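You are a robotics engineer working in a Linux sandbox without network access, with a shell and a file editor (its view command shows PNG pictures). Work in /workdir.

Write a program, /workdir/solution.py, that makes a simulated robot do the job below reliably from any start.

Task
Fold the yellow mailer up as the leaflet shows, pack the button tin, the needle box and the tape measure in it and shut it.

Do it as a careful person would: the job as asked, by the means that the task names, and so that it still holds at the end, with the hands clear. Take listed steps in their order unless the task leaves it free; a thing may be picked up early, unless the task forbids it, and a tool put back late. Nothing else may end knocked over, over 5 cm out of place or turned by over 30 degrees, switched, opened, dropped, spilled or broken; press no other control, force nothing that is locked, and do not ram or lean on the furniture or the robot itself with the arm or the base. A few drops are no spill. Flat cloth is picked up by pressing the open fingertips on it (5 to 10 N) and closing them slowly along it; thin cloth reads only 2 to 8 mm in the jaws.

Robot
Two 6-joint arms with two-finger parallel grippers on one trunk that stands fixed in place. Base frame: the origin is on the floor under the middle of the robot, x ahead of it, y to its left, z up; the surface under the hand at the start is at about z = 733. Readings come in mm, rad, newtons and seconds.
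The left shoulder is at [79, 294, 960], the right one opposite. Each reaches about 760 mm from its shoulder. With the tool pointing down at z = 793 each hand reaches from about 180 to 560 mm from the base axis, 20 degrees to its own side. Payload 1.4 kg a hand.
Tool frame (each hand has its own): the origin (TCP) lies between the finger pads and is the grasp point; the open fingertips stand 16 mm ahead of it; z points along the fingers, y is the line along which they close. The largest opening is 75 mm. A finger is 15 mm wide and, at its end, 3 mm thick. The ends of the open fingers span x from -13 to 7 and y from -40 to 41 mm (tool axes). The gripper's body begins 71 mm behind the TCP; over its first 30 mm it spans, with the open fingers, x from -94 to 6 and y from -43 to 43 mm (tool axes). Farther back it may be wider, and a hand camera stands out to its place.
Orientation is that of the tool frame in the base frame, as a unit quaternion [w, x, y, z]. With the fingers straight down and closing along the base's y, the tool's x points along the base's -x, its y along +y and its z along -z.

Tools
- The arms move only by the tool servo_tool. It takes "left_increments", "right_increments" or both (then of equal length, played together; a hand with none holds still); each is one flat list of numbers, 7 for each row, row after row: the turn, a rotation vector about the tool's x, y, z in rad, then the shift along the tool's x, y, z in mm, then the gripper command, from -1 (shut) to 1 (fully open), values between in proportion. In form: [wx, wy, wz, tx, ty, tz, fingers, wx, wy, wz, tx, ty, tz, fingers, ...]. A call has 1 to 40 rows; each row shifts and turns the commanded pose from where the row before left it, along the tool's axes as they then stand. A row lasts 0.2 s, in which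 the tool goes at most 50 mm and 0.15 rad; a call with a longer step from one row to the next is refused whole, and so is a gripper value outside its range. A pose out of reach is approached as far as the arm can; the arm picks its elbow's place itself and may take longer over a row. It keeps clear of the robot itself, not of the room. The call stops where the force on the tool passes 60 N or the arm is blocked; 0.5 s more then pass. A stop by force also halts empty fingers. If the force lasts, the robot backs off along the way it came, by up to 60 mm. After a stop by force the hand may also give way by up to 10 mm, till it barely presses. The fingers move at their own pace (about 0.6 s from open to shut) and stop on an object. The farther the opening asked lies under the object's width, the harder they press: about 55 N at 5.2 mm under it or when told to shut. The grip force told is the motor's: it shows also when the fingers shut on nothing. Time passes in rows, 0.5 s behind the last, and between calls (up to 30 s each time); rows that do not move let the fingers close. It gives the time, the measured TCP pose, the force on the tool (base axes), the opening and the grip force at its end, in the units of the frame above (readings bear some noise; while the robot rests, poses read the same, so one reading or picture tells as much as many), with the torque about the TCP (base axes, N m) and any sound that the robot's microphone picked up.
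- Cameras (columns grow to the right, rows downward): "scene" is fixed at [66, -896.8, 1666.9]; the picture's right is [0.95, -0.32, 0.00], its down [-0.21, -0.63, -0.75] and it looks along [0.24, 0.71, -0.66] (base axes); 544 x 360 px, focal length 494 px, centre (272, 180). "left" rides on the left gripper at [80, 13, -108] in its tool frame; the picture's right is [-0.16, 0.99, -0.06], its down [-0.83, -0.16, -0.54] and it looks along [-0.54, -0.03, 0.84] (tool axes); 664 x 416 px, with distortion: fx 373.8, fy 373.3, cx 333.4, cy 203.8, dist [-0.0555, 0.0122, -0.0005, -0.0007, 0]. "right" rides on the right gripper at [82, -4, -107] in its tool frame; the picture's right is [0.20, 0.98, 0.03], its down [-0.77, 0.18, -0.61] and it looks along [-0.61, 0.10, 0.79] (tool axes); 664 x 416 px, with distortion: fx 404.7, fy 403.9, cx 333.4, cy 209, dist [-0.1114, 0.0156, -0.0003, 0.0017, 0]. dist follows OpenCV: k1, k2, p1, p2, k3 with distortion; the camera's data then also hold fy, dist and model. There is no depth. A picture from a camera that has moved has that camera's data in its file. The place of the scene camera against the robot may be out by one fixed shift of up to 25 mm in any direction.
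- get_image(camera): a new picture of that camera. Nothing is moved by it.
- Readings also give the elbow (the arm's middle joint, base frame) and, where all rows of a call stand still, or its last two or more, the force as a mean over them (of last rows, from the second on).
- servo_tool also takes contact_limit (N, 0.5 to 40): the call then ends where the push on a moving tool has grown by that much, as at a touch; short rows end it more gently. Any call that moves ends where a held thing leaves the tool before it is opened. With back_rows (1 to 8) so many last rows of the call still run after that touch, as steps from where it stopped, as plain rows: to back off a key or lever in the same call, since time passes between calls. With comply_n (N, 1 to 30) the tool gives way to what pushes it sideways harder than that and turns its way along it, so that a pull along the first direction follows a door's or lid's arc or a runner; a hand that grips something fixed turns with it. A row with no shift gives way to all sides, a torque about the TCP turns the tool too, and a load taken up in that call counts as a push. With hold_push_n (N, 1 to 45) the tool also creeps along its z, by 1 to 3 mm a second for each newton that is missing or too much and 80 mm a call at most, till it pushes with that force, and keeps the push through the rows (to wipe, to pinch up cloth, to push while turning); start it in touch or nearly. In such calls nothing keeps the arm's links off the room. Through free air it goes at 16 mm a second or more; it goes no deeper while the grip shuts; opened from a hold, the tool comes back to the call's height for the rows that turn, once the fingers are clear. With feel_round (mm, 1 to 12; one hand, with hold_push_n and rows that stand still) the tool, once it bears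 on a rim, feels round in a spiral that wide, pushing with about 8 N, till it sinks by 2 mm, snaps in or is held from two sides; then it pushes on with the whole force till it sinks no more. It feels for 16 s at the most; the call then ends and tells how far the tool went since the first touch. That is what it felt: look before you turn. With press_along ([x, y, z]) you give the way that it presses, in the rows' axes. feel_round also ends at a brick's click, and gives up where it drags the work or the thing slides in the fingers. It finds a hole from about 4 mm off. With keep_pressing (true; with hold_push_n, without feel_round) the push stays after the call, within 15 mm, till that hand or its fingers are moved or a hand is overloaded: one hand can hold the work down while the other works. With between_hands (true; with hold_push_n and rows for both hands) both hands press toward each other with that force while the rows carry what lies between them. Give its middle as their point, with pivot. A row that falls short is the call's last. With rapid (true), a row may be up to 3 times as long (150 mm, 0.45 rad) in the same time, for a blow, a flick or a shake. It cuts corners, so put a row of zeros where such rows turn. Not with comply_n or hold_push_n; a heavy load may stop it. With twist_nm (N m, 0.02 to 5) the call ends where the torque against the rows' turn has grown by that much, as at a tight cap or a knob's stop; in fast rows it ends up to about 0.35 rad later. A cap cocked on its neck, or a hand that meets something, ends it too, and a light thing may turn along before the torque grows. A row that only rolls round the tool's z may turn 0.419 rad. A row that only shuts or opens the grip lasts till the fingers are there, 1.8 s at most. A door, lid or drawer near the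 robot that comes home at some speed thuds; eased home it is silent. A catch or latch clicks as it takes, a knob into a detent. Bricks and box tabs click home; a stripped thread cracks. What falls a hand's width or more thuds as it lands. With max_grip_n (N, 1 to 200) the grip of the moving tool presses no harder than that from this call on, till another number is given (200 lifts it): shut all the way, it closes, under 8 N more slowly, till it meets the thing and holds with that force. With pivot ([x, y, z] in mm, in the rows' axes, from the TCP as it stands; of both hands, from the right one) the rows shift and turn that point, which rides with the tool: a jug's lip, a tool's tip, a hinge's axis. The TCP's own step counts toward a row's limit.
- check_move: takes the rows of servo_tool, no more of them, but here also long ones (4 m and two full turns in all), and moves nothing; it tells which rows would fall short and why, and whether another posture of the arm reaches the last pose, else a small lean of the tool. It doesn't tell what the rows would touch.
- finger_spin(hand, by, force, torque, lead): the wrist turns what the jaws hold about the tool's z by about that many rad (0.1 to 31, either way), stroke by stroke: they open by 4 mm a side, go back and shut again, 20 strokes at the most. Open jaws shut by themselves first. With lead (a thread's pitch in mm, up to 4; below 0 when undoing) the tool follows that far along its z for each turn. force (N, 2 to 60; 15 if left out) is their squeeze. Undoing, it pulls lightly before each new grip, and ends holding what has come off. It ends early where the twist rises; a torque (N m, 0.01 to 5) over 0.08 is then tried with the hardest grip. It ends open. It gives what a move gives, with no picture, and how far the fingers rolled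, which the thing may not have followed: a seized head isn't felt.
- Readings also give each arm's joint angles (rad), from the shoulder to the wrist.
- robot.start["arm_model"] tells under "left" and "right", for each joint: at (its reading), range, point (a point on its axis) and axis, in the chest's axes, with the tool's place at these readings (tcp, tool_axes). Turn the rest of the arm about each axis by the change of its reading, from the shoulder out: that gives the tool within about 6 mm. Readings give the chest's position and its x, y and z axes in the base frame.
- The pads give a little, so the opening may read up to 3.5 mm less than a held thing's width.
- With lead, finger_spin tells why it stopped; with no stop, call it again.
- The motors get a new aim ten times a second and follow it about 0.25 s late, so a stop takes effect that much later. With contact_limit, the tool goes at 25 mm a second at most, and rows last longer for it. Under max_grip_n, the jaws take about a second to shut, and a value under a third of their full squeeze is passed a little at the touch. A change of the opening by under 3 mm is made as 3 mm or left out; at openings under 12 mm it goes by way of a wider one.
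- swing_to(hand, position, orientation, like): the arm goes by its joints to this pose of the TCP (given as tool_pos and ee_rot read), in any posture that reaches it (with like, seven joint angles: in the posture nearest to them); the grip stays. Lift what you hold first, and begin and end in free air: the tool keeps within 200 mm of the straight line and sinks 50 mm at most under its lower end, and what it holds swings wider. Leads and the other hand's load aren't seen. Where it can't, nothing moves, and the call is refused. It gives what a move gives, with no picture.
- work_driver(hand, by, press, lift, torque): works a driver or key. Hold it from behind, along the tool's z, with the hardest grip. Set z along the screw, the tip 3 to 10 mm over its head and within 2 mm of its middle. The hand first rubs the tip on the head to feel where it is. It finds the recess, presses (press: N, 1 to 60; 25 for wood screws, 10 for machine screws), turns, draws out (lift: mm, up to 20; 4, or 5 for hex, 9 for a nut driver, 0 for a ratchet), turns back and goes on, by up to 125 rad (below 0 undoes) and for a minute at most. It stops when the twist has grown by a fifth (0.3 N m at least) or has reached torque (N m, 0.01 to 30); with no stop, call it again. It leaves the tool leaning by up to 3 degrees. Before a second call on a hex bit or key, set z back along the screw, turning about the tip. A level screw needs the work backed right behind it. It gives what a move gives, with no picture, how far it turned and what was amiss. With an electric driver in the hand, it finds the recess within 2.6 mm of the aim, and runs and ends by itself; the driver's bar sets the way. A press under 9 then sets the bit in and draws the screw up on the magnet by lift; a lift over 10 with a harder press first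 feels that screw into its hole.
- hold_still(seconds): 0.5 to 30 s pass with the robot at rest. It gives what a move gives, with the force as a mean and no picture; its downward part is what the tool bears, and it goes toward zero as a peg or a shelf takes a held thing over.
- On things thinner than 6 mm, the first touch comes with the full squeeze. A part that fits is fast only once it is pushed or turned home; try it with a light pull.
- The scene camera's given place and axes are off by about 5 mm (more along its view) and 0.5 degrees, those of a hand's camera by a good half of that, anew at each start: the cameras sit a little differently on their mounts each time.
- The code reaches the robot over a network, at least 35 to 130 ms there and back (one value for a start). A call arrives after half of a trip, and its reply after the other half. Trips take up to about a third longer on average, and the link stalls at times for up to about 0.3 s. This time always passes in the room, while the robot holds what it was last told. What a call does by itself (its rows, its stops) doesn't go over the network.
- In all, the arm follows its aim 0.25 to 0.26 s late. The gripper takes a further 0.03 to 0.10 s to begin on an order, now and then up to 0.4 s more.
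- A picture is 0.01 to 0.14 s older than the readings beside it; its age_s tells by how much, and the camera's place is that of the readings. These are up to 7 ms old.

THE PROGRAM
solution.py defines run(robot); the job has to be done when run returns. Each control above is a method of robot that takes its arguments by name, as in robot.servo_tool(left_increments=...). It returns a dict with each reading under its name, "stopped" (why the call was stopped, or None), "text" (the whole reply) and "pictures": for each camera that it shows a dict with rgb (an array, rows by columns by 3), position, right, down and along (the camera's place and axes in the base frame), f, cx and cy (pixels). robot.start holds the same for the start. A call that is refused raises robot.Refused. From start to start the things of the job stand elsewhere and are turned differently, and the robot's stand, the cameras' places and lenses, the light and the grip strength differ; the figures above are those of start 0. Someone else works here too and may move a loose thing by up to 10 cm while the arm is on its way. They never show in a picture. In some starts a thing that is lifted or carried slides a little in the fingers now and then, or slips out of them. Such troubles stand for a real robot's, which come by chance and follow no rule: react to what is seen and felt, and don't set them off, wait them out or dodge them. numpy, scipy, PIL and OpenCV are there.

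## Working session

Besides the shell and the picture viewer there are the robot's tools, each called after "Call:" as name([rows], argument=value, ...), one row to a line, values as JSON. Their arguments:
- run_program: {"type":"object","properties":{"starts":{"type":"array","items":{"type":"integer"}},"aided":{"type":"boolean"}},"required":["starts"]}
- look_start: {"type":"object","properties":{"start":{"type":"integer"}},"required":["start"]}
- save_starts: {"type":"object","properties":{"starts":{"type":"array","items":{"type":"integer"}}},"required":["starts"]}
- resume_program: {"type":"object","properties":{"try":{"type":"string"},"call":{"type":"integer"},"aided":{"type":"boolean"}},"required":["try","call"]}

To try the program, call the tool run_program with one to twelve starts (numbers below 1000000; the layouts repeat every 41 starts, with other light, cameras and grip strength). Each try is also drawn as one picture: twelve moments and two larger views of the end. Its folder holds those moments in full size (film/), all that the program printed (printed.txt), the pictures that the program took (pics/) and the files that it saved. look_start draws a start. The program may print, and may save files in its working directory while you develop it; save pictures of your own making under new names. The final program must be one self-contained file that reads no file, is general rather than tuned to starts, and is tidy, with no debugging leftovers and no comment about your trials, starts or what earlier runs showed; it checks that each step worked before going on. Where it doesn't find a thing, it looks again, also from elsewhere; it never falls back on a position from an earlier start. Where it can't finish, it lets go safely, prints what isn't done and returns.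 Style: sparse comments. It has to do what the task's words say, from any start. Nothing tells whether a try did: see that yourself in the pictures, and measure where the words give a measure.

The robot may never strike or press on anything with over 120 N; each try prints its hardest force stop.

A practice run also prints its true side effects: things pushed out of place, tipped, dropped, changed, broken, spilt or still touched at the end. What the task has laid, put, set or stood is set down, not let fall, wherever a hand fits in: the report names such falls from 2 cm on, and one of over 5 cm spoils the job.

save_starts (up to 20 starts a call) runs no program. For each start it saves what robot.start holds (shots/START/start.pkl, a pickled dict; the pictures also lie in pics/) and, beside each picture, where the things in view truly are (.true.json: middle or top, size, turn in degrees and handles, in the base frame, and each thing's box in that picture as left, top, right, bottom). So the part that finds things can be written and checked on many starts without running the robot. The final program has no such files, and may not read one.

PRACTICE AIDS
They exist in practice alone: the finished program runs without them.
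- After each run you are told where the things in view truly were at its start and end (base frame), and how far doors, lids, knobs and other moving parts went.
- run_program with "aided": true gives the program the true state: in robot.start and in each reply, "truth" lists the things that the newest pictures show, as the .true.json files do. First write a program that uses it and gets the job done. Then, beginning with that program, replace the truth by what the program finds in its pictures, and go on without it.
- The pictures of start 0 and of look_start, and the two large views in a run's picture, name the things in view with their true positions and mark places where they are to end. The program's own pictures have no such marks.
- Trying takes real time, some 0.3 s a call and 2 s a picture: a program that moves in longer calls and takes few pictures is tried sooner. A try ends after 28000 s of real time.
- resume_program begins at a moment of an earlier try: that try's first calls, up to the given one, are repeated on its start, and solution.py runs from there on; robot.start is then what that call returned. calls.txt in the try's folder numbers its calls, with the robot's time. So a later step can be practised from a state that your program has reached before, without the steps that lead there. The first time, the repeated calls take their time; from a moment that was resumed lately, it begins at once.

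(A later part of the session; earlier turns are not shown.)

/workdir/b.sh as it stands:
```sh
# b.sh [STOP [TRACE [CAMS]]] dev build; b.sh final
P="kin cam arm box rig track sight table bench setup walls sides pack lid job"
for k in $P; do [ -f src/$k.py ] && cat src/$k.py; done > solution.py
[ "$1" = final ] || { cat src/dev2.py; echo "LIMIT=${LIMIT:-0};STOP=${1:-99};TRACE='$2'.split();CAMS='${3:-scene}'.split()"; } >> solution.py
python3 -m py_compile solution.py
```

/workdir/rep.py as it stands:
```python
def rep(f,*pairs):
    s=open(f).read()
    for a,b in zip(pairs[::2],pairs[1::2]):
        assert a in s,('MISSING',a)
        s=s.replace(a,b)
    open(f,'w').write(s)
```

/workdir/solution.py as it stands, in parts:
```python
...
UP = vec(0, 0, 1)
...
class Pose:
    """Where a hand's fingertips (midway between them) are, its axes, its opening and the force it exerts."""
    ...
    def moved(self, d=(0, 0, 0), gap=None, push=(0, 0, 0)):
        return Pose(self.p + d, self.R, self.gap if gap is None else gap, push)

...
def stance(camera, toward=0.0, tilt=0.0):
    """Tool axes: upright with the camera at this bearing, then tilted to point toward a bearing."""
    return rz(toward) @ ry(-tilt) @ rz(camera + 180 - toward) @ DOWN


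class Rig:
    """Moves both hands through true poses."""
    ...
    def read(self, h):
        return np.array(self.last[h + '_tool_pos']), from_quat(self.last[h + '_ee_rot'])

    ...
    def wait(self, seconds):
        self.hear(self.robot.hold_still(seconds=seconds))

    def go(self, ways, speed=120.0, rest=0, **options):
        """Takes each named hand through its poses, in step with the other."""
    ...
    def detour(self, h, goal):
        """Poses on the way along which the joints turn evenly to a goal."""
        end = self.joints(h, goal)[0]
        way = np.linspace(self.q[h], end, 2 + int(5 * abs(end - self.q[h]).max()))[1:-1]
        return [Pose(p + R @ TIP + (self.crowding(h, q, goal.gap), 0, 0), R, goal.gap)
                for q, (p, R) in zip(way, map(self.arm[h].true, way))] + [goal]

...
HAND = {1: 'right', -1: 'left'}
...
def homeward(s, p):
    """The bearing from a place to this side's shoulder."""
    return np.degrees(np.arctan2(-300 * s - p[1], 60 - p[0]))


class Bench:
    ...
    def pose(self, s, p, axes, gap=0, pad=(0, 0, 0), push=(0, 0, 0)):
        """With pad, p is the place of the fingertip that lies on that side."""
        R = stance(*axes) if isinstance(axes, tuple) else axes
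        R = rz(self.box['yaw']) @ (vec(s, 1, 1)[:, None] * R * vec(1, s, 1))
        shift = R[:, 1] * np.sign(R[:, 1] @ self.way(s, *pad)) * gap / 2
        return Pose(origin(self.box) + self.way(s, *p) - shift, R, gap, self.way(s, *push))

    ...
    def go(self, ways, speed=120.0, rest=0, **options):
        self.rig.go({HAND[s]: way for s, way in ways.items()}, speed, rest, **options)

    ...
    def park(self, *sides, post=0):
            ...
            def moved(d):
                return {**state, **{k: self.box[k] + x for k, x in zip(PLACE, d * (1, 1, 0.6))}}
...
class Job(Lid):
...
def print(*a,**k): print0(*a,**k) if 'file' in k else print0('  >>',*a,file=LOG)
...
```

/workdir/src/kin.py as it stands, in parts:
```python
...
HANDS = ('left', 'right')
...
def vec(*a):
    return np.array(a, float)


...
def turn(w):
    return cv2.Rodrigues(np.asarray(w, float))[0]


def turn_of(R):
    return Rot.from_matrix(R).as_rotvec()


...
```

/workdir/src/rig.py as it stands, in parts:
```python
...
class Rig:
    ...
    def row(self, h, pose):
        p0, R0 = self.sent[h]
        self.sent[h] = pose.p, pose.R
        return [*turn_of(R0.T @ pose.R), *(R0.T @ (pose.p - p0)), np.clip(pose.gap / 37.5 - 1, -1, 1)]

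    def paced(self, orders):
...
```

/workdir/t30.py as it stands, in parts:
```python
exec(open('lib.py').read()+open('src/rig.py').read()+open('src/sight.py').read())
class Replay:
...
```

```bash
cd /workdir && sh b.sh final && cp solution.py keep/final2.py && cat >> solution.py <<'E'

row0=Rig.row
def row(self,h,pose):
    if h=='right': return row0(self,h,pose)
    p0,R0=self.sent[h];w=np.round(turn_of(R0.T@pose.R),3);t=np.round(R0.T@(pose.p-p0),1)
    self.sent[h]=p0+R0@t,R0@turn(w)
    return [*w,*t,np.clip(pose.gap/37.5-1,-1,1)]
Rig.row=row
def run(robot):
    np.set_printoptions(precision=1,suppress=True)
    j=Job(robot);j.park(*HAND)
    for n in range(16):
        P={s:Pose(vec(400,-170*s,770),stance(homeward(s,vec(400,-170*s,0)))) for s in HAND}
        j.go({s:j.rig.detour(HAND[s],P[s].moved(40*UP)) for s in HAND})
        j.go(P,30,rest=1)
        j.go({s:[P[s].moved(vec(-3*k,2*k*s,0),push=vec(-2,1,-2)) for k in range(14)] for s in HAND},60,rest=1)
        j.park(*HAND);j.rig.wait(.5)
        print(n,*[(j.rig.read(h)[0]-j.rig.sent[h][0],10*np.degrees(turn_of(j.rig.read(h)[1]@j.rig.sent[h][1].T))) for h in HANDS])
E
cat src/kin.py | head -45
```

```text
"""Folds the yellow mailer, packs the button tin, the needle box and the tape measure in it, and shuts it."""
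import copy
import re
from collections import namedtuple
from contextlib import suppress

import cv2
import numpy as np
from scipy.optimize import least_squares
from scipy.spatial.transform import Rotation as Rot

HANDS = ('left', 'right')
SIDE = {'left': 1.0, 'right': -1.0}
DOWN = np.diag([-1.0, 1.0, -1.0])
LOW = np.array([-2.583, -1.536, 0.035, -1.536, 0.035, -2.059])
HIGH = np.array([3.019, 2.059, 3.054, 1.536, 3.107, 2.059])
FLANGE = np.array([[0.0, 0, 1], [0, 1, 0], [-1, 0, 0]])
FORE, FORE_LEAN = np.hypot(245, 60), np.arctan2(60, 245)


def vec(*a):
    return np.array(a, float)


def unit(v):
    return np.asarray(v, float) / np.linalg.norm(v)


def rx(deg):
    c, s = np.cos(np.radians(deg)), np.sin(np.radians(deg))
    return np.array([[1, 0, 0], [0, c, -s], [0, s, c]])


def ry(deg):
    c, s = np.cos(np.radians(deg)), np.sin(np.radians(deg))
    return np.array([[c, 0, s], [0, 1, 0], [-s, 0, c]])


def rz(deg):
    c, s = np.cos(np.radians(deg)), np.sin(np.radians(deg))
    return np.array([[c, -s, 0], [s, c, 0], [0, 0, 1]])


def turn(w):
    return cv2.Rodrigues(np.asarray(w, float))[0]
```

Call:
run_program(starts=[64], aided=true)

```text
start 64: the program ran to its end; ended at 222 s after 113 calls; force stops 0; side effects: none; picture: runs/143_start64/film.png
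truly, at the start (base frame, mm): yellow mailer middle [454.0, 19.0, 724.0], turned -92.0 degrees; button tin middle [665.0, 235.0, 733.0], turned -115.0 degrees; yellow mailer inside top [458.0, 19.0, 725.0], turned -92.0 degrees; needle box middle [611.0, -252.0, 732.0], turned 27.0 degrees; tape measure middle [459.0, 320.0, 731.0], turned 149.0 degrees; yellow mailer right front ear middle [365.0, -100.0, 724.0], turned to -0.0 degrees (shut 90.0, open 0.0); yellow mailer front wall middle [368.0, 21.0, 724.0], turned to 0.0 degrees (shut 90.0, open 0.0); yellow mailer right outer wall middle [450.0, -107.0, 724.0], turned to -0.0 degrees (shut 90.0, open 0.0); yellow mailer right wall top middle [449.0, -138.0, 724.0], turned to 0.0 degrees (shut 90.0, open 0.0); yellow mailer right inner wall middle [448.0, -168.0, 724.0], turned to 0.0 degrees (shut 90.0, open 0.0); yellow mailer right back ear middle [536.0, -105.0, 724.0], turned to 0.0 degrees (shut 90.0, open 0.0); yellow mailer left front ear middle [372.0, 142.0, 724.0], turned to -0.0 degrees (shut 90.0, open 0.0); yellow mailer back wall middle [541.0, 16.0, 724.0], turned to -0.0 degrees (shut 90.0, open 0.0); yellow mailer left outer wall middle [458.0, 145.0, 724.0], turned to -0.0 degrees (shut 90.0, open 0.0); yellow mailer left wall top middle [458.0, 176.0, 724.0], turned to 0.0 degrees (shut 90.0, open 0.0); yellow mailer left inner wall middle [459.0, 206.0, 724.0], turned to 0.0 degrees (shut 90.0, open 0.0)
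truly, at the end (base frame, mm): yellow mailer middle [454.0, 19.0, 724.0], turned -92.0 degrees; button tin middle [665.0, 235.0, 733.0], turned -115.0 degrees; yellow mailer inside top [458.0, 19.0, 725.0], turned -92.0 degrees; needle box middle [611.0, -252.0, 732.0], turned 27.0 degrees; tape measure middle [459.0, 320.0, 731.0], turned 149.0 degrees; yellow mailer left front ear middle [372.0, 142.0, 724.0], turned to -0.0 degrees (shut 90.0, open 0.0); yellow mailer right front ear middle [365.0, -100.0, 724.0], turned to -0.0 degrees (shut 90.0, open 0.0); yellow mailer right inner wall middle [448.0, -168.0, 724.0], turned to 0.0 degrees (shut 90.0, open 0.0); yellow mailer left wall top middle [458.0, 176.0, 724.0], turned to 0.0 degrees (shut 90.0, open 0.0); yellow mailer right wall top middle [449.0, -138.0, 724.0], turned to 0.0 degrees (shut 90.0, open 0.0); yellow mailer left outer wall middle [458.0, 145.0, 724.0], turned to -0.0 degrees (shut 90.0, open 0.0); yellow mailer left inner wall middle [459.0, 206.0, 724.0], turned to 0.0 degrees (shut 90.0, open 0.0); yellow mailer right outer wall middle [450.0, -107.0, 724.0], turned to -0.0 degrees (shut 90.0, open 0.0); yellow mailer front wall middle [368.0, 21.0, 724.0], turned to 0.0 degrees (shut 90.0, open 0.0); yellow mailer left back ear middle [543.0, 137.0, 724.0], turned to 0.0 degrees (shut 90.0, open 0.0); yellow mailer right back ear middle [536.0, -105.0, 724.0], turned to 0.0 degrees (shut 90.0, open 0.0)
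truly, parts that move: yellow mailer right front ear turns from 90 (shut) to 0 (open) degrees: -0 at the start, -0 to -0 on the way, -0 at the end; yellow mailer front wall turns from 90 (shut) to 0 (open) degrees: 0 at the start, 0 to 0 on the way, 0 at the end; yellow mailer right outer wall turns from 90 (shut) to 0 (open) degrees: -0 at the start, -0 to -0 on the way, -0 at the end; yellow mailer right wall top turns from 90 (shut) to 0 (open) degrees: 0 at the start, 0 to 0 on the way, 0 at the end; yellow mailer right inner wall turns from 90 (shut) to 0 (open) degrees: 0 at the start, 0 to 0 on the way, 0 at the end; yellow mailer right back ear turns from 90 (shut) to 0 (open) degrees: 0 at the start, 0 to 0 on the way, 0 at the end; yellow mailer left front ear turns from 90 (shut) to 0 (open) degrees: -0 at the start, -0 to -0 on the way, -0 at the end; yellow mailer back wall turns from 90 (shut) to 0 (open) degrees: -0 at the start, -0 to -0 on the way, -0 at the end
0 (array([ 0.6, -0.6, -0.2]), array([ 4.2,  1.6, -2.4])) (array([ 1.2, -0.9, -1.8]), array([-3.9,  0.3,  4.4]))
1 (array([ 1.6, -0.2, -2.8]), array([ 0.4,  0.2, -3.2])) (array([ 1.3, -1.1,  0.6]), array([-4. ,  0.8,  1. ]))
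2 (array([ 0.3,  0.6, -0.1]), array([ 3.8, -1.6, -2.7])) (array([ 1.8, -2.2,  0.6]), array([-2.7,  0.8,  1. ]))
3 (array([1.1, 0.8, 0.1]), array([ 4.1,  0.4, -3.4])) (array([-0.4, -1.8, -0.9]), array([-2.7,  1.9,  1.1]))
4 (array([ 0.4, -0.6, -1.4]), array([ 1.4, -0.7, -1.9])) (array([ 1.4, -3.9,  0.4]), array([-1.6,  0.8,  1. ]))
5 (array([ 0.6, -0.2, -2. ]), array([ 4.1,  0.4, -5.3])) (array([ 1.3, -6.4,  0.7]), array([ 1.8, -0.5,  2. ]))
6 (array([ 1.4, -1. , -0.2]), array([ 4. , -1.8, -3.1])) (array([ 3.5, -4.7,  0.8]), array([-0.5, -0.4,  0.8]))
7 (array([ 1.3, -0.9, -0.9]), array([ 3. , -3.1, -2.7])) (array([ 1.7, -6.4, -1. ]), array([-0.4,  2.1,  0. ]))
8 (array([-0.3, -0.8, -0.3]), array([ 1.7, -0.5, -4. ])) (array([ 2.4, -5.7,  0.2]), array([0.7, 1.9, 1.2]))
9 (array([ 2.6,  1. , -2.2]), array([ 3.8, -0.6, -3.2])) (array([ 3.6, -8. ,  1.9]), array([ 0.7, -2.8,  1.7]))
10 (array([1.2, 0.8, 0.7]), array([ 4. , -0.7, -3. ])) (array([ 1.6, -7. ,  2.5]), array([-0.5, -0.4,  0.8]))
11 (array([ 1.3,  0.3, -2.7]), array([ 3.9, -1.6, -3.9])) (array([ 2.2, -7.8,  0.7]), array([-0.5, -2.8,  1.7]))
12 (array([ 1. ,  0. , -3.7]), array([ 2.9, -0.3, -0.9])) (array([ 6.5, -8.7,  1.2]), array([-0.5, -2.5, -0.6]))
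13 (array([-0.2, -0.5, -1.9]), array([ 3.9,  0.6, -2. ])) (array([ 4.8, -8.7,  1.8]), array([ 3. ,  0.9, -0.1]))
14 (array([-0.9, -1.5, -1.7]), array([ 4.2, -2. , -2.7])) (array([  2.9, -11.2,   1.4]), array([ 4.1, -0.2, -0.3]))
15 (array([ 0.4, -0. , -2.9]), array([ 4. , -1.7, -3.1])) (array([  2.1, -12. ,   0.9]), array([4.1, 1.9, 1.2]))
```

```bash
cd /workdir && python3 - <<'E'
from rep import rep
rep('src/rig.py','''        p0, R0 = self.sent[h]
        self.sent[h] = pose.p, pose.R
        return [*turn_of(R0.T @ pose.R), *(R0.T @ (pose.p - p0)), np.clip(pose.gap / 37.5 - 1, -1, 1)]
''','''        """The step to a pose. It is rounded here, so that rounding on the way to the robot cannot add up."""
        p, R = self.sent[h]
        spin, shift = np.round(turn_of(R.T @ pose.R), 3), np.round(R.T @ (pose.p - p), 1)
        self.sent[h] = p + R @ shift, R @ turn(spin)
        return [*spin, *shift, np.clip(pose.gap / 37.5 - 1, -1, 1)]
''')
E
LIMIT=1500 sh b.sh 99 "seat_side sync"; cat ov.sh lg.sh
```

```text
# overview of the newest run (or run $1)
n=${1:-$(ls runs | tail -1 | cut -c1-3)}; for d in runs/${n}_start*; do echo "== $d $(grep '^CK' $d/log.txt | awk '{printf "%s:%s ",$2,$NF}') $(tail -1 $d/log.txt)"; grep -E '>>|Error|  !' $d/log.txt | grep -v -E "heard: [a-z ,]*click|held thing left" | cut -c1-${2:-150} | head -${3:-10}; done
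# lg.sh [start glob] [grep pattern] : logs of the newest run
n=$(ls runs | tail -1 | cut -c1-3); for d in runs/${n}_start${1:-*}; do echo "== $d"; grep -E "${2:-.}" $d/log.txt | cut -c1-230; done
```

Call:
run_program(starts=[82,84,86,55,104,110,117,77,79,81,105,46], aided=true)

```text
start 82: the program ran to its end; ended at 1579 s after 1026 calls; force stops 0; side effects: none; picture: runs/144_start82/film.png
truly, at the start (base frame, mm): yellow mailer middle [418.0, -3.0, 735.0], turned -28.0 degrees; button tin middle [293.0, 209.0, 746.0], turned -171.0 degrees; yellow mailer inside top [420.0, 1.0, 736.0], turned -28.0 degrees; needle box middle [635.0, 321.0, 744.0], turned 172.0 degrees; tape measure middle [477.0, -244.0, 743.0], turned -159.0 degrees; yellow mailer left lid wing middle [404.0, 200.0, 735.0], turned to 0.0 degrees (shut 90.0, open 0.0); yellow mailer left back ear middle [350.0, 129.0, 735.0], turned to 0.0 degrees (shut 90.0, open 0.0); yellow mailer left front ear middle [271.0, -22.0, 735.0], turned to -0.0 degrees (shut 90.0, open 0.0); yellow mailer left inner wall middle [252.0, 84.0, 735.0], turned to 0.0 degrees (shut 90.0, open 0.0); yellow mailer left wall top middle [279.0, 70.0, 735.0], turned to 0.0 degrees (shut 90.0, open 0.0); yellow mailer left outer wall middle [306.0, 56.0, 735.0], turned to -0.0 degrees (shut 90.0, open 0.0); yellow mailer front wall middle [378.0, -79.0, 735.0], turned to 0.0 degrees (shut 90.0, open 0.0); yellow mailer lid middle [498.0, 149.0, 735.0], turned to -0.0 degrees (shut 90.0, open 0.0); yellow mailer back wall middle [458.0, 74.0, 735.0], turned to -0.0 degrees (shut 90.0, open 0.0); yellow mailer tuck flap middle [536.0, 221.0, 735.0], turned to -0.0 degrees (shut 90.0,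 open 0.0); yellow mailer right front ear middle [485.0, -135.0, 735.0], turned to -0.0 degrees (shut 90.0, open 0.0)
truly, at the end (base frame, mm): yellow mailer middle [401.0, 3.0, 735.0], turned -86.0 degrees; yellow mailer left wall top middle [394.0, 98.0, 790.0], turned to 93.5 degrees (shut 90.0, open 0.0); yellow mailer right wall top middle [408.0, -92.0, 790.0], turned to 92.7 degrees (shut 90.0, open 0.0); yellow mailer left outer wall middle [394.0, 101.0, 763.0], turned to 89.5 degrees (shut 90.0, open 0.0); yellow mailer left lid wing middle [395.0, 90.0, 767.0], turned to 88.9 degrees (shut 90.0, open 0.0); yellow mailer right outer wall middle [409.0, -95.0, 763.0], turned to 89.5 degrees (shut 90.0, open 0.0); yellow mailer right lid wing middle [408.0, -84.0, 767.0], turned to 88.9 degrees (shut 90.0, open 0.0); yellow mailer left inner wall middle [394.0, 94.0, 762.0], turned to 85.7 degrees (shut 90.0, open 0.0); yellow mailer right inner wall middle [408.0, -88.0, 762.0], turned to 86.5 degrees (shut 90.0, open 0.0); yellow mailer lid middle [402.0, 3.0, 787.0], turned to 91.2 degrees (shut 90.0, open 0.0); yellow mailer front wall middle [342.0, -1.0, 762.0], turned to 89.3 degrees (shut 90.0, open 0.0); yellow mailer tuck flap middle [345.0, -1.0, 761.0], turned to 88.3 degrees (shut 90.0, open 0.0); yellow mailer back wall middle [460.0, 8.0, 762.0], turned to 91.1 degrees (shut 90.0, open 0.0)
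truly, parts that move: yellow mailer left lid wing turns from 90 (shut) to 0 (open) degrees: 0 at the start, 0 to 148.1 on the way, 88.9 at the end; yellow mailer left back ear turns from 90 (shut) to 0 (open) degrees: 0 at the start, 0 to 151.7 on the way, 89.5 at the end; yellow mailer left front ear turns from 90 (shut) to 0 (open) degrees: -0 at the start, -27.9 to 154.3 on the way, 89.5 at the end; yellow mailer left inner wall turns from 90 (shut) to 0 (open) degrees: 0 at the start, 0 to 109.3 on the way, 85.7 at the end; yellow mailer left wall top turns from 90 (shut) to 0 (open) degrees: 0 at the start, 0 to 99.8 on the way, 93.5 at the end; yellow mailer left outer wall turns from 90 (shut) to 0 (open) degrees: -0 at the start, -0 to 90.5 on the way, 89.5 at the end; yellow mailer front wall turns from 90 (shut) to 0 (open) degrees: 0 at the start, 0 to 146.6 on the way, 89.3 at the end; yellow mailer lid turns from 90 (shut) to 0 (open) degrees: -0 at the start, -2.4 to 91.2 on the way, 91.2 at the end

start 84: the program ran to its end; ended at 1479 s after 963 calls; force stops 0; side effects: none; picture: runs/144_start84/film.png
truly, at the start (base frame, mm): yellow mailer middle [437.0, -53.0, 734.0], turned 151.0 degrees; button tin middle [419.0, -336.0, 743.0], turned -101.0 degrees; yellow mailer inside top [435.0, -57.0, 735.0], turned 151.0 degrees; needle box middle [426.0, 322.0, 742.0], turned 106.0 degrees; tape measure middle [273.0, 272.0, 742.0], turned -146.0 degrees; yellow mailer right back ear middle [289.0, -69.0, 734.0], turned to 0.0 degrees (shut 90.0, open 0.0); yellow mailer right lid wing middle [259.0, -152.0, 734.0], turned to 0.0 degrees (shut 90.0, open 0.0); yellow mailer back wall middle [394.0, -129.0, 734.0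], turned to -0.0 degrees (shut 90.0, open 0.0); yellow mailer right outer wall middle [327.0, 8.0, 734.0], turned to -0.0 degrees (shut 90.0, open 0.0); yellow mailer right wall top middle [300.0, 23.0, 734.0], turned to 0.0 degrees (shut 90.0, open 0.0); yellow mailer lid middle [353.0, -203.0, 734.0], turned to -0.0 degrees (shut 90.0, open 0.0); yellow mailer right inner wall middle [273.0, 38.0, 734.0], turned to 0.0 degrees (shut 90.0, open 0.0); yellow mailer right front ear middle [373.0, 80.0, 734.0], turned to -0.0 degrees (shut 90.0, open 0.0); yellow mailer tuck flap middle [313.0, -274.0, 734.0], turned to -0.0 degrees (shut 90.0, open 0.0); yellow mailer front wall middle [479.0, 22.0, 734.0], turned to 0.0 degrees (shut 90.0, open 0.0); yellow mailer left back ear middle [501.0, -187.0, 734.0], turned to 0.0 degrees (shut 90.0, open 0.0)
truly, at the end (base frame, mm): yellow mailer middle [388.0, 7.0, 734.0], turned -82.0 degrees; yellow mailer left wall top middle [375.0, 102.0, 789.0], turned to 92.6 degrees (shut 90.0, open 0.0); yellow mailer right wall top middle [401.0, -87.0, 789.0], turned to 93.1 degrees (shut 90.0, open 0.0); yellow mailer left outer wall middle [374.0, 105.0, 762.0], turned to 89.5 degrees (shut 90.0, open 0.0); yellow mailer right outer wall middle [402.0, -90.0, 762.0], turned to 89.5 degrees (shut 90.0, open 0.0); yellow mailer left inner wall middle [375.0, 98.0, 762.0], turned to 86.6 degrees (shut 90.0, open 0.0); yellow mailer right lid wing middle [400.0, -79.0, 766.0], turned to 88.9 degrees (shut 90.0, open 0.0); yellow mailer right inner wall middle [401.0, -83.0, 762.0], turned to 86.2 degrees (shut 90.0, open 0.0); yellow mailer lid middle [388.0, 7.0, 787.0], turned to 91.0 degrees (shut 90.0, open 0.0); yellow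 mailer front wall middle [329.0, -1.0, 761.0], turned to 89.2 degrees (shut 90.0, open 0.0); yellow mailer tuck flap middle [332.0, -1.0, 760.0], turned to 88.5 degrees (shut 90.0, open 0.0); yellow mailer back wall middle [446.0, 16.0, 762.0], turned to 91.3 degrees (shut 90.0, open 0.0)
truly, parts that move: yellow mailer right back ear turns from 90 (shut) to 0 (open) degrees: 0 at the start, 0 to 151 on the way, 89.5 at the end; yellow mailer right lid wing turns from 90 (shut) to 0 (open) degrees: 0 at the start, 0 to 149.4 on the way, 88.9 at the end; yellow mailer back wall turns from 90 (shut) to 0 (open) degrees: -0 at the start, -0 to 91.4 on the way, 91.3 at the end; yellow mailer right outer wall turns from 90 (shut) to 0 (open) degrees: -0 at the start, -0 to 90.5 on the way, 89.5 at the end; yellow mailer right wall top turns from 90 (shut) to 0 (open) degrees: 0 at the start, 0 to 99.7 on the way, 93.1 at the end; yellow mailer lid turns from 90 (shut) to 0 (open) degrees: -0 at the start, -3.6 to 91 on the way, 91 at the end; yellow mailer right inner wall turns from 90 (shut) to 0 (open) degrees: 0 at the start, 0 to 100.8 on the way, 86.2 at the end; yellow mailer right front ear turns from 90 (shut) to 0 (open) degrees: -0 at the start, -29.4 to 149.4 on the way, 89.5 at the end

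start 86: the program ran to its end; ended at 1719 s after 1138 calls; force stops 0; side effects: none; picture: runs/144_start86/film.png
truly, at the start (base frame, mm): yellow mailer middle [360.0, 58.0, 727.0], turned -43.0 degrees; button tin middle [295.0, 305.0, 737.0], turned -67.0 degrees; yellow mailer inside top [363.0, 61.0, 729.0], turned -43.0 degrees; needle box middle [454.0, 328.0, 736.0], turned 26.0 degrees; tape measure middle [537.0, -203.0, 735.0], turned -159.0 degrees; yellow mailer left back ear middle [330.0, 203.0, 727.0], turned to 0.0 degrees (shut 90.0, open 0.0); yellow mailer front wall middle [301.0, -5.0, 727.0], turned to 0.0 degrees (shut 90.0, open 0.0); yellow mailer right front ear middle [390.0, -87.0, 727.0], turned to -0.0 degrees (shut 90.0, open 0.0); yellow mailer left lid wing middle [400.0, 258.0, 727.0], turned to 0.0 degrees (shut 90.0, open 0.0); yellow mailer left outer wall middle [268.0, 145.0, 727.0], turned to -0.0 degrees (shut 90.0, open 0.0); yellow mailer left wall top middle [245.0, 166.0, 727.0], turned to 0.0 degrees (shut 90.0, open 0.0); yellow mailer left inner wall middle [223.0, 186.0, 727.0], turned to 0.0 degrees (shut 90.0, open 0.0); yellow mailer back wall middle [419.0, 122.0, 727.0], turned to -0.0 degrees (shut 90.0, open 0.0); yellow mailer right outer wall middle [452.0, -28.0, 727.0], turned to -0.0 degrees (shut 90.0, open 0.0); yellow mailer lid middle [477.0, 183.0, 727.0], turned to -0.0 degrees (shut 90.0, open 0.0); yellow mailer right wall top middle [474.0, -49.0, 727.0], turned to 0.0 degrees (shut 90.0, open 0.0)
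truly, at the end (base frame, mm): yellow mailer middle [403.0, -2.0, 727.0], turned -88.0 degrees; yellow mailer right wall top middle [407.0, -97.0, 782.0], turned to 92.7 degrees (shut 90.0, open 0.0); yellow mailer left wall top middle [399.0, 93.0, 782.0], turned to 93.1 degrees (shut 90.0, open 0.0); yellow mailer right outer wall middle [407.0, -100.0, 755.0], turned to 89.5 degrees (shut 90.0, open 0.0); yellow mailer left outer wall middle [399.0, 97.0, 755.0], turned to 89.5 degrees (shut 90.0, open 0.0); yellow mailer right lid wing middle [407.0, -89.0, 760.0], turned to 88.9 degrees (shut 90.0, open 0.0); yellow mailer right inner wall middle [407.0, -93.0, 755.0], turned to 86.6 degrees (shut 90.0, open 0.0); yellow mailer left inner wall middle [399.0, 90.0, 755.0], turned to 86.2 degrees (shut 90.0, open 0.0); yellow mailer lid middle [403.0, -2.0, 780.0], turned to 91.2 degrees (shut 90.0, open 0.0); yellow mailer front wall middle [344.0, -4.0, 755.0], turned to 89.2 degrees (shut 90.0, open 0.0); yellow mailer tuck flap middle [347.0, -4.0, 754.0], turned to 88.3 degrees (shut 90.0, open 0.0); yellow mailer back wall middle [461.0, 1.0, 755.0], turned to 91.1 degrees (shut 90.0, open 0.0)
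truly, parts that move: yellow mailer left back ear turns from 90 (shut) to 0 (open) degrees: 0 at the start, 0 to 154.4 on the way, 89.5 at the end; yellow mailer front wall turns from 90 (shut) to 0 (open) degrees: 0 at the start, 0 to 146.6 on the way, 89.2 at the end; yellow mailer right front ear turns from 90 (shut) to 0 (open) degrees: -0 at the start, -27.9 to 154.2 on the way, 89.5 at the end; yellow mailer left lid wing turns from 90 (shut) to 0 (open) degrees: 0 at the start, 0 to 150.4 on the way, 88.9 at the end; yellow mailer left outer wall turns from 90 (shut) to 0 (open) degrees: -0 at the start, -0 to 90.5 on the way, 89.5 at the end; yellow mailer left wall top turns from 90 (shut) to 0 (open) degrees: 0 at the start, 0 to 99.7 on the way, 93.1 at the end; yellow mailer left inner wall turns from 90 (shut) to 0 (open) degrees: 0 at the start, 0 to 111.2 on the way, 86.2 at the end; yellow mailer back wall turns from 90 (shut) to 0 (open) degrees: -0 at the start, -0 to 91.4 on the way, 91.1 at the end

start 55: the program ran to its end; ended at 1449 s after 971 calls; force stops 0; side effects: none; picture: runs/144_start55/film.png
truly, at the start (base frame, mm): yellow mailer middle [377.0, -113.0, 728.0], turned -62.0 degrees; button tin middle [341.0, 353.0, 738.0], turned 83.0 degrees; yellow mailer inside top [380.0, -111.0, 729.0], turned -62.0 degrees; needle box middle [455.0, -392.0, 736.0], turned -46.0 degrees; tape measure middle [304.0, 159.0, 736.0], turned -10.0 degrees; yellow mailer left inner wall middle [288.0, 52.0, 728.0], turned to 0.0 degrees (shut 90.0, open 0.0); yellow mailer front wall middle [301.0, -153.0, 728.0], turned to 0.0 degrees (shut 90.0, open 0.0); yellow mailer left wall top middle [303.0, 26.0, 728.0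], turned to 0.0 degrees (shut 90.0, open 0.0); yellow mailer left back ear middle [395.0, 34.0, 728.0], turned to 0.0 degrees (shut 90.0, open 0.0); yellow mailer left outer wall middle [317.0, -2.0, 728.0], turned to -0.0 degrees (shut 90.0, open 0.0); yellow mailer right outer wall middle [436.0, -224.0, 728.0], turned to -0.0 degrees (shut 90.0, open 0.0); yellow mailer right front ear middle [359.0, -260.0, 728.0], turned to -0.0 degrees (shut 90.0, open 0.0); yellow mailer back wall middle [453.0, -72.0, 728.0], turned to -0.0 degrees (shut 90.0, open 0.0); yellow mailer right wall top middle [451.0, -251.0, 728.0], turned to 0.0 degrees (shut 90.0, open 0.0); yellow mailer right back ear middle [509.0, -179.0, 728.0], turned to 0.0 degrees (shut 90.0, open 0.0); yellow mailer left lid wing middle [478.0, 64.0, 728.0], turned to 0.0 degrees (shut 90.0, open 0.0)
truly, at the end (base frame, mm): yellow mailer middle [409.0, -7.0, 728.0], turned -87.0 degrees; yellow mailer left wall top middle [405.0, 88.0, 783.0], turned to 92.8 degrees (shut 90.0, open 0.0); yellow mailer right wall top middle [413.0, -102.0, 783.0], turned to 91.5 degrees (shut 90.0, open 0.0); yellow mailer left outer wall middle [405.0, 91.0, 756.0], turned to 89.5 degrees (shut 90.0, open 0.0); yellow mailer left lid wing middle [405.0, 80.0, 760.0], turned to 88.9 degrees (shut 90.0, open 0.0); yellow mailer left inner wall middle [405.0, 84.0, 755.0], turned to 86.5 degrees (shut 90.0, open 0.0); yellow mailer right outer wall middle [413.0, -106.0, 756.0], turned to 89.5 degrees (shut 90.0, open 0.0); yellow mailer right lid wing middle [413.0, -94.0, 760.0], turned to 90.1 degrees (shut 90.0, open 0.0); yellow mailer right inner wall middle [413.0, -98.0, 756.0], turned to 87.8 degrees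 (shut 90.0, open 0.0); yellow mailer lid middle [409.0, -7.0, 780.0], turned to 91.2 degrees (shut 90.0, open 0.0); yellow mailer front wall middle [350.0, -10.0, 755.0], turned to 89.2 degrees (shut 90.0, open 0.0); yellow mailer back wall middle [467.0, -4.0, 755.0], turned to 91.2 degrees (shut 90.0, open 0.0)
truly, parts that move: yellow mailer left inner wall turns from 90 (shut) to 0 (open) degrees: 0 at the start, 0 to 110.5 on the way, 86.5 at the end; yellow mailer front wall turns from 90 (shut) to 0 (open) degrees: 0 at the start, 0 to 146.6 on the way, 89.2 at the end; yellow mailer left wall top turns from 90 (shut) to 0 (open) degrees: 0 at the start, 0 to 99.6 on the way, 92.8 at the end; yellow mailer left back ear turns from 90 (shut) to 0 (open) degrees: 0 at the start, 0 to 152.8 on the way, 89.5 at the end; yellow mailer left outer wall turns from 90 (shut) to 0 (open) degrees: -0 at the start, -0 to 90.5 on the way, 89.5 at the end; yellow mailer right outer wall turns from 90 (shut) to 0 (open) degrees: -0 at the start, -0 to 90.5 on the way, 89.5 at the end; yellow mailer right front ear turns from 90 (shut) to 0 (open) degrees: -0 at the start, -27.9 to 155.9 on the way, 89.5 at the end; yellow mailer back wall turns from 90 (shut) to 0 (open) degrees: -0 at the start, -0 to 91.4 on the way, 91.2 at the end

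start 104: the program ran to its end; ended at 1416 s after 906 calls; force stops 0; side effects: none; picture: runs/144_start104/film.png
truly, at the start (base frame, mm): yellow mailer middle [429.0, -126.0, 722.0], turned 98.0 degrees; button tin middle [391.0, -496.0, 732.0], turned -140.0 degrees; yellow mailer inside top [425.0, -127.0, 724.0], turned 98.0 degrees; needle box middle [481.0, 166.0, 731.0], turned -175.0 degrees; tape measure middle [600.0, 104.0, 730.0], turned 55.0 degrees; yellow mailer right back ear middle [327.0, -19.0, 722.0], turned to 0.0 degrees (shut 90.0, open 0.0); yellow mailer right lid wing middle [242.0, -45.0, 722.0], turned to 0.0 degrees (shut 90.0, open 0.0); yellow mailer right inner wall middle [401.0, 59.0, 722.0], turned to 0.0 degrees (shut 90.0, open 0.0); yellow mailer right wall top middle [406.0, 29.0, 722.0], turned to 0.0 degrees (shut 90.0, open 0.0); yellow mailer left back ear middle [362.0, -258.0, 722.0], turned to 0.0 degrees (shut 90.0, open 0.0); yellow mailer right outer wall middle [410.0, -1.0, 722.0], turned to -0.0 degrees (shut 90.0, open 0.0); yellow mailer left lid wing middle [273.0, -257.0, 722.0], turned to 0.0 degrees (shut 90.0, open 0.0); yellow mailer back wall middle [343.0, -139.0, 722.0], turned to -0.0 degrees (shut 90.0, open 0.0); yellow mailer lid middle [259.0, -151.0, 722.0], turned to -0.0 degrees (shut 90.0, open 0.0); yellow mailer left outer wall middle [447.0, -251.0, 722.0], turned to -0.0 degrees (shut 90.0, open 0.0); yellow mailer left wall top middle [451.0, -281.0, 722.0], turned to 0.0 degrees (shut 90.0, open 0.0)
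truly, at the end (base frame, mm): yellow mailer middle [412.0, 5.0, 722.0], turned -87.0 degrees; yellow mailer left wall top middle [407.0, 100.0, 777.0], turned to 94.4 degrees (shut 90.0, open 0.0); yellow mailer right wall top middle [418.0, -90.0, 777.0], turned to 92.8 degrees (shut 90.0, open 0.0); yellow mailer left outer wall middle [407.0, 103.0, 750.0], turned to 89.5 degrees (shut 90.0, open 0.0); yellow mailer right outer wall middle [418.0, -93.0, 750.0], turned to 89.5 degrees (shut 90.0, open 0.0); yellow mailer left lid wing middle [407.0, 92.0, 755.0], turned to 89.0 degrees (shut 90.0, open 0.0); yellow mailer right lid wing middle [417.0, -82.0, 755.0], turned to 88.9 degrees (shut 90.0, open 0.0); yellow mailer right inner wall middle [417.0, -86.0, 750.0], turned to 86.5 degrees (shut 90.0, open 0.0); yellow mailer left inner wall middle [407.0, 96.0, 750.0], turned to 84.8 degrees (shut 90.0, open 0.0); yellow mailer lid middle [413.0, 5.0, 775.0], turned to 91.1 degrees (shut 90.0, open 0.0); yellow mailer front wall middle [353.0, 2.0, 749.0], turned to 89.2 degrees (shut 90.0, open 0.0); yellow mailer back wall middle [470.0, 8.0, 750.0], turned to 91.2 degrees (shut 90.0, open 0.0)
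truly, parts that move: yellow mailer right back ear turns from 90 (shut) to 0 (open) degrees: 0 at the start, 0 to 153.9 on the way, 89.5 at the end; yellow mailer right lid wing turns from 90 (shut) to 0 (open) degrees: 0 at the start, 0 to 150 on the way, 88.9 at the end; yellow mailer right inner wall turns from 90 (shut) to 0 (open) degrees: 0 at the start, 0 to 100.8 on the way, 86.5 at the end; yellow mailer right wall top turns from 90 (shut) to 0 (open) degrees: 0 at the start, 0 to 99.3 on the way, 92.8 at the end; yellow mailer left back ear turns from 90 (shut) to 0 (open) degrees: 0 at the start, 0 to 151.8 on the way, 89.5 at the end; yellow mailer right outer wall turns from 90 (shut) to 0 (open) degrees: -0 at the start, -0 to 90.5 on the way, 89.5 at the end; yellow mailer left lid wing turns from 90 (shut) to 0 (open) degrees: 0 at the start, 0 to 152.6 on the way, 89 at the end; yellow mailer back wall turns from 90 (shut) to 0 (open) degrees: -0 at the start, -0 to 91.4 on the way, 91.2 at the end

start 110: the program ran to its end; ended at 1553 s after 1055 calls; force stops 0; side effects: none; picture: runs/144_start110/film.png
truly, at the start (base frame, mm): yellow mailer middle [414.0, -157.0, 725.0], turned -109.0 degrees; button tin middle [545.0, 186.0, 735.0], turned -90.0 degrees; yellow mailer inside top [418.0, -159.0, 727.0], turned -109.0 degrees; needle box middle [650.0, -39.0, 734.0], turned 59.0 degrees; tape measure middle [491.0, -437.0, 733.0], turned 72.0 degrees; yellow mailer right outer wall middle [374.0, -277.0, 725.0], turned to -0.0 degrees (shut 90.0, open 0.0); yellow mailer right wall top middle [364.0, -306.0, 725.0], turned to 0.0 degrees (shut 90.0, open 0.0); yellow mailer right front ear middle [295.0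, -245.0, 725.0], turned to -0.0 degrees (shut 90.0, open 0.0); yellow mailer right inner wall middle [354.0, -335.0, 725.0], turned to 0.0 degrees (shut 90.0, open 0.0); yellow mailer right back ear middle [456.0, -299.0, 725.0], turned to 0.0 degrees (shut 90.0, open 0.0); yellow mailer front wall middle [333.0, -130.0, 725.0], turned to 0.0 degrees (shut 90.0, open 0.0); yellow mailer back wall middle [496.0, -185.0, 725.0], turned to -0.0 degrees (shut 90.0, open 0.0); yellow mailer right lid wing middle [544.0, -314.0, 725.0], turned to 0.0 degrees (shut 90.0, open 0.0); yellow mailer lid middle [577.0, -212.0, 725.0], turned to -0.0 degrees (shut 90.0, open 0.0); yellow mailer left front ear middle [372.0, -16.0, 725.0], turned to -0.0 degrees (shut 90.0, open 0.0); yellow mailer left outer wall middle [455.0, -38.0, 725.0], turned to -0.0 degrees (shut 90.0, open 0.0)
truly, at the end (base frame, mm): yellow mailer middle [392.0, 0.0, 725.0], turned -84.0 degrees; yellow mailer left wall top middle [382.0, 94.0, 780.0], turned to 93.7 degrees (shut 90.0, open 0.0); yellow mailer right wall top middle [402.0, -95.0, 780.0], turned to 91.9 degrees (shut 90.0, open 0.0); yellow mailer left outer wall middle [382.0, 98.0, 753.0], turned to 89.5 degrees (shut 90.0, open 0.0); yellow mailer left lid wing middle [383.0, 86.0, 758.0], turned to 90.9 degrees (shut 90.0, open 0.0); yellow mailer left inner wall middle [383.0, 91.0, 753.0], turned to 85.5 degrees (shut 90.0, open 0.0); yellow mailer right outer wall middle [403.0, -98.0, 753.0], turned to 89.5 degrees (shut 90.0, open 0.0); yellow mailer right lid wing middle [402.0, -87.0, 758.0], turned to 88.9 degrees (shut 90.0, open 0.0); yellow mailer right inner wall middle [402.0, -91.0, 753.0], turned to 87.3 degrees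 (shut 90.0, open 0.0); yellow mailer lid middle [393.0, 0.0, 778.0], turned to 91.3 degrees (shut 90.0, open 0.0); yellow mailer front wall middle [333.0, -7.0, 752.0], turned to 89.4 degrees (shut 90.0, open 0.0); yellow mailer tuck flap middle [336.0, -6.0, 751.0], turned to 88.2 degrees (shut 90.0, open 0.0); yellow mailer back wall middle [451.0, 6.0, 753.0], turned to 91.0 degrees (shut 90.0, open 0.0)
truly, parts that move: yellow mailer right outer wall turns from 90 (shut) to 0 (open) degrees: -0 at the start, -0 to 90.5 on the way, 89.5 at the end; yellow mailer right wall top turns from 90 (shut) to 0 (open) degrees: 0 at the start, 0 to 99.6 on the way, 91.9 at the end; yellow mailer right front ear turns from 90 (shut) to 0 (open) degrees: -0 at the start, -27.2 to 153.7 on the way, 89.5 at the end; yellow mailer right inner wall turns from 90 (shut) to 0 (open) degrees: 0 at the start, 0 to 107 on the way, 87.3 at the end; yellow mailer right back ear turns from 90 (shut) to 0 (open) degrees: 0 at the start, 0 to 153.5 on the way, 89.5 at the end; yellow mailer front wall turns from 90 (shut) to 0 (open) degrees: 0 at the start, 0 to 146 on the way, 89.4 at the end; yellow mailer back wall turns from 90 (shut) to 0 (open) degrees: -0 at the start, -0 to 91.4 on the way, 91 at the end; yellow mailer right lid wing turns from 90 (shut) to 0 (open) degrees: 0 at the start, 0 to 151.4 on the way, 88.9 at the end

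start 117: the program ran to its end; ended at 1422 s after 957 calls; force stops 0; side effects: none; picture: runs/144_start117/film.png
truly, at the start (base frame, mm): yellow mailer middle [376.0, -92.0, 740.0], turned 91.0 degrees; button tin middle [399.0, 216.0, 749.0], turned -26.0 degrees; yellow mailer inside top [372.0, -92.0, 741.0], turned 91.0 degrees; needle box middle [237.0, 421.0, 748.0], turned 108.0 degrees; tape measure middle [493.0, -341.0, 747.0], turned -30.0 degrees; yellow mailer back wall middle [289.0, -93.0, 740.0], turned to -0.0 degrees (shut 90.0, open 0.0); yellow mailer right inner wall middle [374.0, 95.0, 740.0], turned to 0.0 degrees (shut 90.0, open 0.0); yellow mailer right wall top middle [374.0, 65.0, 740.0], turned to 0.0 degrees (shut 90.0, open 0.0); yellow mailer left back ear middle [292.0, -214.0, 740.0], turned to 0.0 degrees (shut 90.0, open 0.0); yellow mailer right back ear middle [289.0, 28.0, 740.0], turned to 0.0 degrees (shut 90.0, open 0.0); yellow mailer left outer wall middle [377.0, -218.0, 740.0], turned to -0.0 degrees (shut 90.0, open 0.0); yellow mailer right outer wall middle [374.0, 34.0, 740.0], turned to -0.0 degrees (shut 90.0, open 0.0); yellow mailer lid middle [204.0, -94.0, 740.0], turned to -0.0 degrees (shut 90.0, open 0.0); yellow mailer left lid wing middle [204.0, -201.0, 740.0], turned to 0.0 degrees (shut 90.0, open 0.0); yellow mailer left wall top middle [378.0, -249.0, 740.0], turned to 0.0 degrees (shut 90.0, open 0.0); yellow mailer front wall middle [462.0, -91.0, 740.0], turned to 0.0 degrees (shut 90.0, open 0.0)
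truly, at the end (base frame, mm): yellow mailer middle [404.0, 18.0, 740.0], turned -86.0 degrees; yellow mailer left wall top middle [398.0, 113.0, 795.0], turned to 92.6 degrees (shut 90.0, open 0.0); yellow mailer right wall top middle [410.0, -77.0, 795.0], turned to 93.2 degrees (shut 90.0, open 0.0); yellow mailer left outer wall middle [398.0, 117.0, 768.0], turned to 89.5 degrees (shut 90.0, open 0.0); yellow mailer right outer wall middle [410.0, -80.0, 768.0], turned to 89.5 degrees (shut 90.0, open 0.0); yellow mailer right lid wing middle [409.0, -69.0, 773.0], turned to 88.9 degrees (shut 90.0, open 0.0); yellow mailer left inner wall middle [398.0, 109.0, 768.0], turned to 86.7 degrees (shut 90.0, open 0.0); yellow mailer right inner wall middle [410.0, -73.0, 768.0], turned to 86.1 degrees (shut 90.0, open 0.0); yellow mailer lid middle [404.0, 18.0, 793.0], turned to 91.0 degrees (shut 90.0, open 0.0); yellow mailer front wall middle [345.0, 14.0, 767.0], turned to 89.1 degrees (shut 90.0, open 0.0); yellow mailer tuck flap middle [348.0, 15.0, 766.0], turned to 88.6 degrees (shut 90.0, open 0.0); yellow mailer back wall middle [462.0, 22.0, 768.0], turned to 91.3 degrees (shut 90.0, open 0.0)
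truly, parts that move: yellow mailer back wall turns from 90 (shut) to 0 (open) degrees: -0 at the start, -0 to 91.4 on the way, 91.3 at the end; yellow mailer right inner wall turns from 90 (shut) to 0 (open) degrees: 0 at the start, 0 to 110.1 on the way, 86.1 at the end; yellow mailer right wall top turns from 90 (shut) to 0 (open) degrees: 0 at the start, 0 to 99.3 on the way, 93.2 at the end; yellow mailer left back ear turns from 90 (shut) to 0 (open) degrees: 0 at the start, 0 to 151.9 on the way, 89.5 at the end; yellow mailer right back ear turns from 90 (shut) to 0 (open) degrees: 0 at the start, 0 to 152.4 on the way, 89.5 at the end; yellow mailer left outer wall turns from 90 (shut) to 0 (open) degrees: -0 at the start, -0 to 90.5 on the way, 89.5 at the end; yellow mailer right outer wall turns from 90 (shut) to 0 (open) degrees: -0 at the start, -0 to 90.5 on the way, 89.5 at the end; yellow mailer lid turns from 90 (shut) to 0 (open) degrees: -0 at the start, -2.7 to 91 on the way, 91 at the end

start 77: the program ran to its end; ended at 596 s after 402 calls; force stops 0; side effects: none; picture: runs/144_start77/film.png
truly, at the start (base frame, mm): yellow mailer middle [458.0, -207.0, 722.0], turned 29.0 degrees; button tin middle [533.0, 255.0, 732.0], turned 49.0 degrees; yellow mailer inside top [456.0, -203.0, 724.0], turned 29.0 degrees; needle box middle [483.0, -454.0, 731.0], turned 42.0 degrees; tape measure middle [387.0, 173.0, 731.0], turned -127.0 degrees; yellow mailer tuck flap middle [337.0, 15.0, 722.0], turned to -0.0 degrees (shut 90.0, open 0.0); yellow mailer lid middle [376.0, -56.0, 722.0], turned to -0.0 degrees (shut 90.0, open 0.0); yellow mailer right lid wing middle [469.0, -4.0, 722.0], turned to 0.0 degrees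 (shut 90.0, open 0.0); yellow mailer left lid wing middle [281.0, -106.0, 722.0], turned to 0.0 degrees (shut 90.0, open 0.0); yellow mailer left back ear middle [311.0, -190.0, 722.0], turned to 0.0 degrees (shut 90.0, open 0.0); yellow mailer back wall middle [417.0, -131.0, 722.0], turned to -0.0 degrees (shut 90.0, open 0.0); yellow mailer left wall top middle [320.0, -282.0, 722.0], turned to 0.0 degrees (shut 90.0, open 0.0); yellow mailer left outer wall middle [347.0, -267.0, 722.0], turned to -0.0 degrees (shut 90.0, open 0.0); yellow mailer left inner wall middle [293.0, -296.0, 722.0], turned to 0.0 degrees (shut 90.0, open 0.0); yellow mailer right back ear middle [523.0, -74.0, 722.0], turned to 0.0 degrees (shut 90.0, open 0.0); yellow mailer left front ear middle [392.0, -340.0, 722.0], turned to -0.0 degrees (shut 90.0, open 0.0)
truly, at the end (base frame, mm): yellow mailer middle [445.0, 6.0, 722.0], turned -89.0 degrees; button tin middle [404.0, 391.0, 732.0], turned 70.0 degrees; yellow mailer inside top [449.0, 6.0, 724.0], turned -89.0 degrees; needle box middle [483.0, -454.0, 731.0], turned 42.0 degrees; yellow mailer right front ear middle [362.0, -117.0, 723.0], turned to 0.2 degrees (shut 90.0, open 0.0); yellow mailer left front ear middle [357.0, 125.0, 723.0], turned to 0.3 degrees (shut 90.0, open 0.0); yellow mailer right inner wall middle [449.0, -181.0, 723.0], turned to -0.0 degrees (shut 90.0, open 0.0); yellow mailer left inner wall middle [441.0, 193.0, 723.0], turned to 0.0 degrees (shut 90.0, open 0.0); yellow mailer right wall top middle [448.0, -151.0, 723.0], turned to 0.6 degrees (shut 90.0, open 0.0); yellow mailer left wall top middle [442.0, 163.0, 723.0], turned to 0.1 degrees (shut 90.0, open 0.0); yellow mailer right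 outer wall middle [448.0, -120.0, 723.0], turned to 0.4 degrees (shut 90.0, open 0.0); yellow mailer left outer wall middle [442.0, 132.0, 723.0], turned to 0.4 degrees (shut 90.0, open 0.0); yellow mailer left back ear middle [521.0, 110.0, 753.0], turned to 72.2 degrees (shut 90.0, open 0.0); yellow mailer right back ear middle [525.0, -87.0, 754.0], turned to 90.4 degrees (shut 90.0, open 0.0); yellow mailer front wall middle [359.0, 4.0, 722.0], turned to -0.0 degrees (shut 90.0, open 0.0); yellow mailer back wall middle [531.0, 8.0, 729.0], turned to 14.8 degrees (shut 90.0, open 0.0)
truly, parts that move: yellow mailer tuck flap turns from 90 (shut) to 0 (open) degrees: -0 at the start, -0 to -0 on the way, 0 at the end; yellow mailer lid turns from 90 (shut) to 0 (open) degrees: -0 at the start, -1.5 to -0 on the way, -0.9 at the end; yellow mailer right lid wing turns from 90 (shut) to 0 (open) degrees: 0 at the start, 0 to 0 on the way, 0 at the end; yellow mailer left lid wing turns from 90 (shut) to 0 (open) degrees: 0 at the start, 0 to 0.1 on the way, 0.1 at the end; yellow mailer left back ear turns from 90 (shut) to 0 (open) degrees: 0 at the start, 0 to 153.1 on the way, 72.2 at the end; yellow mailer back wall turns from 90 (shut) to 0 (open) degrees: -0 at the start, -0 to 81.9 on the way, 14.8 at the end; yellow mailer left wall top turns from 90 (shut) to 0 (open) degrees: 0 at the start, 0 to 0.1 on the way, 0.1 at the end; yellow mailer left outer wall turns from 90 (shut) to 0 (open) degrees: -0 at the start, -0 to 0.5 on the way, 0.4 at the end

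start 79: the program ran to its end; ended at 1442 s after 978 calls; force stops 0; side effects: none; picture: runs/144_start79/film.png
truly, at the start (base frame, mm): yellow mailer middle [373.0, -48.0, 729.0], turned -87.0 degrees; button tin middle [579.0, 210.0, 740.0], turned 8.0 degrees; yellow mailer inside top [377.0, -48.0, 731.0], turned -87.0 degrees; needle box middle [559.0, 324.0, 737.0], turned -50.0 degrees; tape measure middle [541.0, -204.0, 737.0], turned 99.0 degrees; yellow mailer right outer wall middle [379.0, -174.0, 729.0], turned to -0.0 degrees (shut 90.0, open 0.0); yellow mailer right wall top middle [380.0, -205.0, 729.0], turned to 0.0 degrees (shut 90.0, open 0.0); yellow mailer right front ear middle [293.0, -173.0, 729.0], turned to -0.0 degrees (shut 90.0, open 0.0); yellow mailer right inner wall middle [381.0, -235.0, 729.0], turned to 0.0 degrees (shut 90.0, open 0.0); yellow mailer right back ear middle [464.0, -165.0, 729.0], turned to 0.0 degrees (shut 90.0, open 0.0); yellow mailer front wall middle [287.0, -52.0, 729.0], turned to 0.0 degrees (shut 90.0, open 0.0); yellow mailer back wall middle [460.0, -45.0, 729.0], turned to -0.0 degrees (shut 90.0, open 0.0); yellow mailer right lid wing middle [551.0, -148.0, 729.0], turned to 0.0 degrees (shut 90.0, open 0.0); yellow mailer lid middle [545.0, -41.0, 729.0], turned to -0.0 degrees (shut 90.0, open 0.0); yellow mailer left outer wall middle [368.0, 78.0, 729.0], turned to -0.0 degrees (shut 90.0, open 0.0); yellow mailer left front ear middle [283.0, 69.0, 729.0], turned to -0.0 degrees (shut 90.0, open 0.0)
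truly, at the end (base frame, mm): yellow mailer middle [409.0, 0.0, 729.0], turned -88.0 degrees; yellow mailer left wall top middle [406.0, 95.0, 784.0], turned to 93.6 degrees (shut 90.0, open 0.0); yellow mailer right wall top middle [412.0, -95.0, 784.0], turned to 92.6 degrees (shut 90.0, open 0.0); yellow mailer left outer wall middle [406.0, 98.0, 757.0], turned to 89.5 degrees (shut 90.0, open 0.0); yellow mailer left lid wing middle [406.0, 87.0, 762.0], turned to 89.1 degrees (shut 90.0, open 0.0); yellow mailer right outer wall middle [412.0, -99.0, 757.0], turned to 89.5 degrees (shut 90.0, open 0.0); yellow mailer right lid wing middle [411.0, -87.0, 762.0], turned to 88.9 degrees (shut 90.0, open 0.0); yellow mailer left inner wall middle [406.0, 91.0, 757.0], turned to 85.7 degrees (shut 90.0, open 0.0); yellow mailer right inner wall middle [412.0, -91.0, 757.0], turned to 86.7 degrees (shut 90.0, open 0.0); yellow mailer lid middle [409.0, 0.0, 782.0], turned to 91.0 degrees (shut 90.0, open 0.0); yellow mailer front wall middle [349.0, -2.0, 757.0], turned to 89.1 degrees (shut 90.0, open 0.0); yellow mailer tuck flap middle [352.0, -2.0, 756.0], turned to 88.5 degrees (shut 90.0, open 0.0); yellow mailer back wall middle [467.0, 2.0, 757.0], turned to 91.3 degrees (shut 90.0, open 0.0)
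truly, parts that move: yellow mailer right outer wall turns from 90 (shut) to 0 (open) degrees: -0 at the start, -0 to 90.5 on the way, 89.5 at the end; yellow mailer right wall top turns from 90 (shut) to 0 (open) degrees: 0 at the start, 0 to 99.5 on the way, 92.6 at the end; yellow mailer right front ear turns from 90 (shut) to 0 (open) degrees: -0 at the start, -31.7 to 142.5 on the way, 89.5 at the end; yellow mailer right inner wall turns from 90 (shut) to 0 (open) degrees: 0 at the start, 0 to 110 on the way, 86.7 at the end; yellow mailer right back ear turns from 90 (shut) to 0 (open) degrees: 0 at the start, 0 to 154.4 on the way, 89.5 at the end; yellow mailer front wall turns from 90 (shut) to 0 (open) degrees: 0 at the start, 0 to 147.7 on the way, 89.1 at the end; yellow mailer back wall turns from 90 (shut) to 0 (open) degrees: -0 at the start, -0 to 91.4 on the way, 91.3 at the end; yellow mailer right lid wing turns from 90 (shut) to 0 (open) degrees: 0 at the start, 0 to 150.7 on the way, 88.9 at the end

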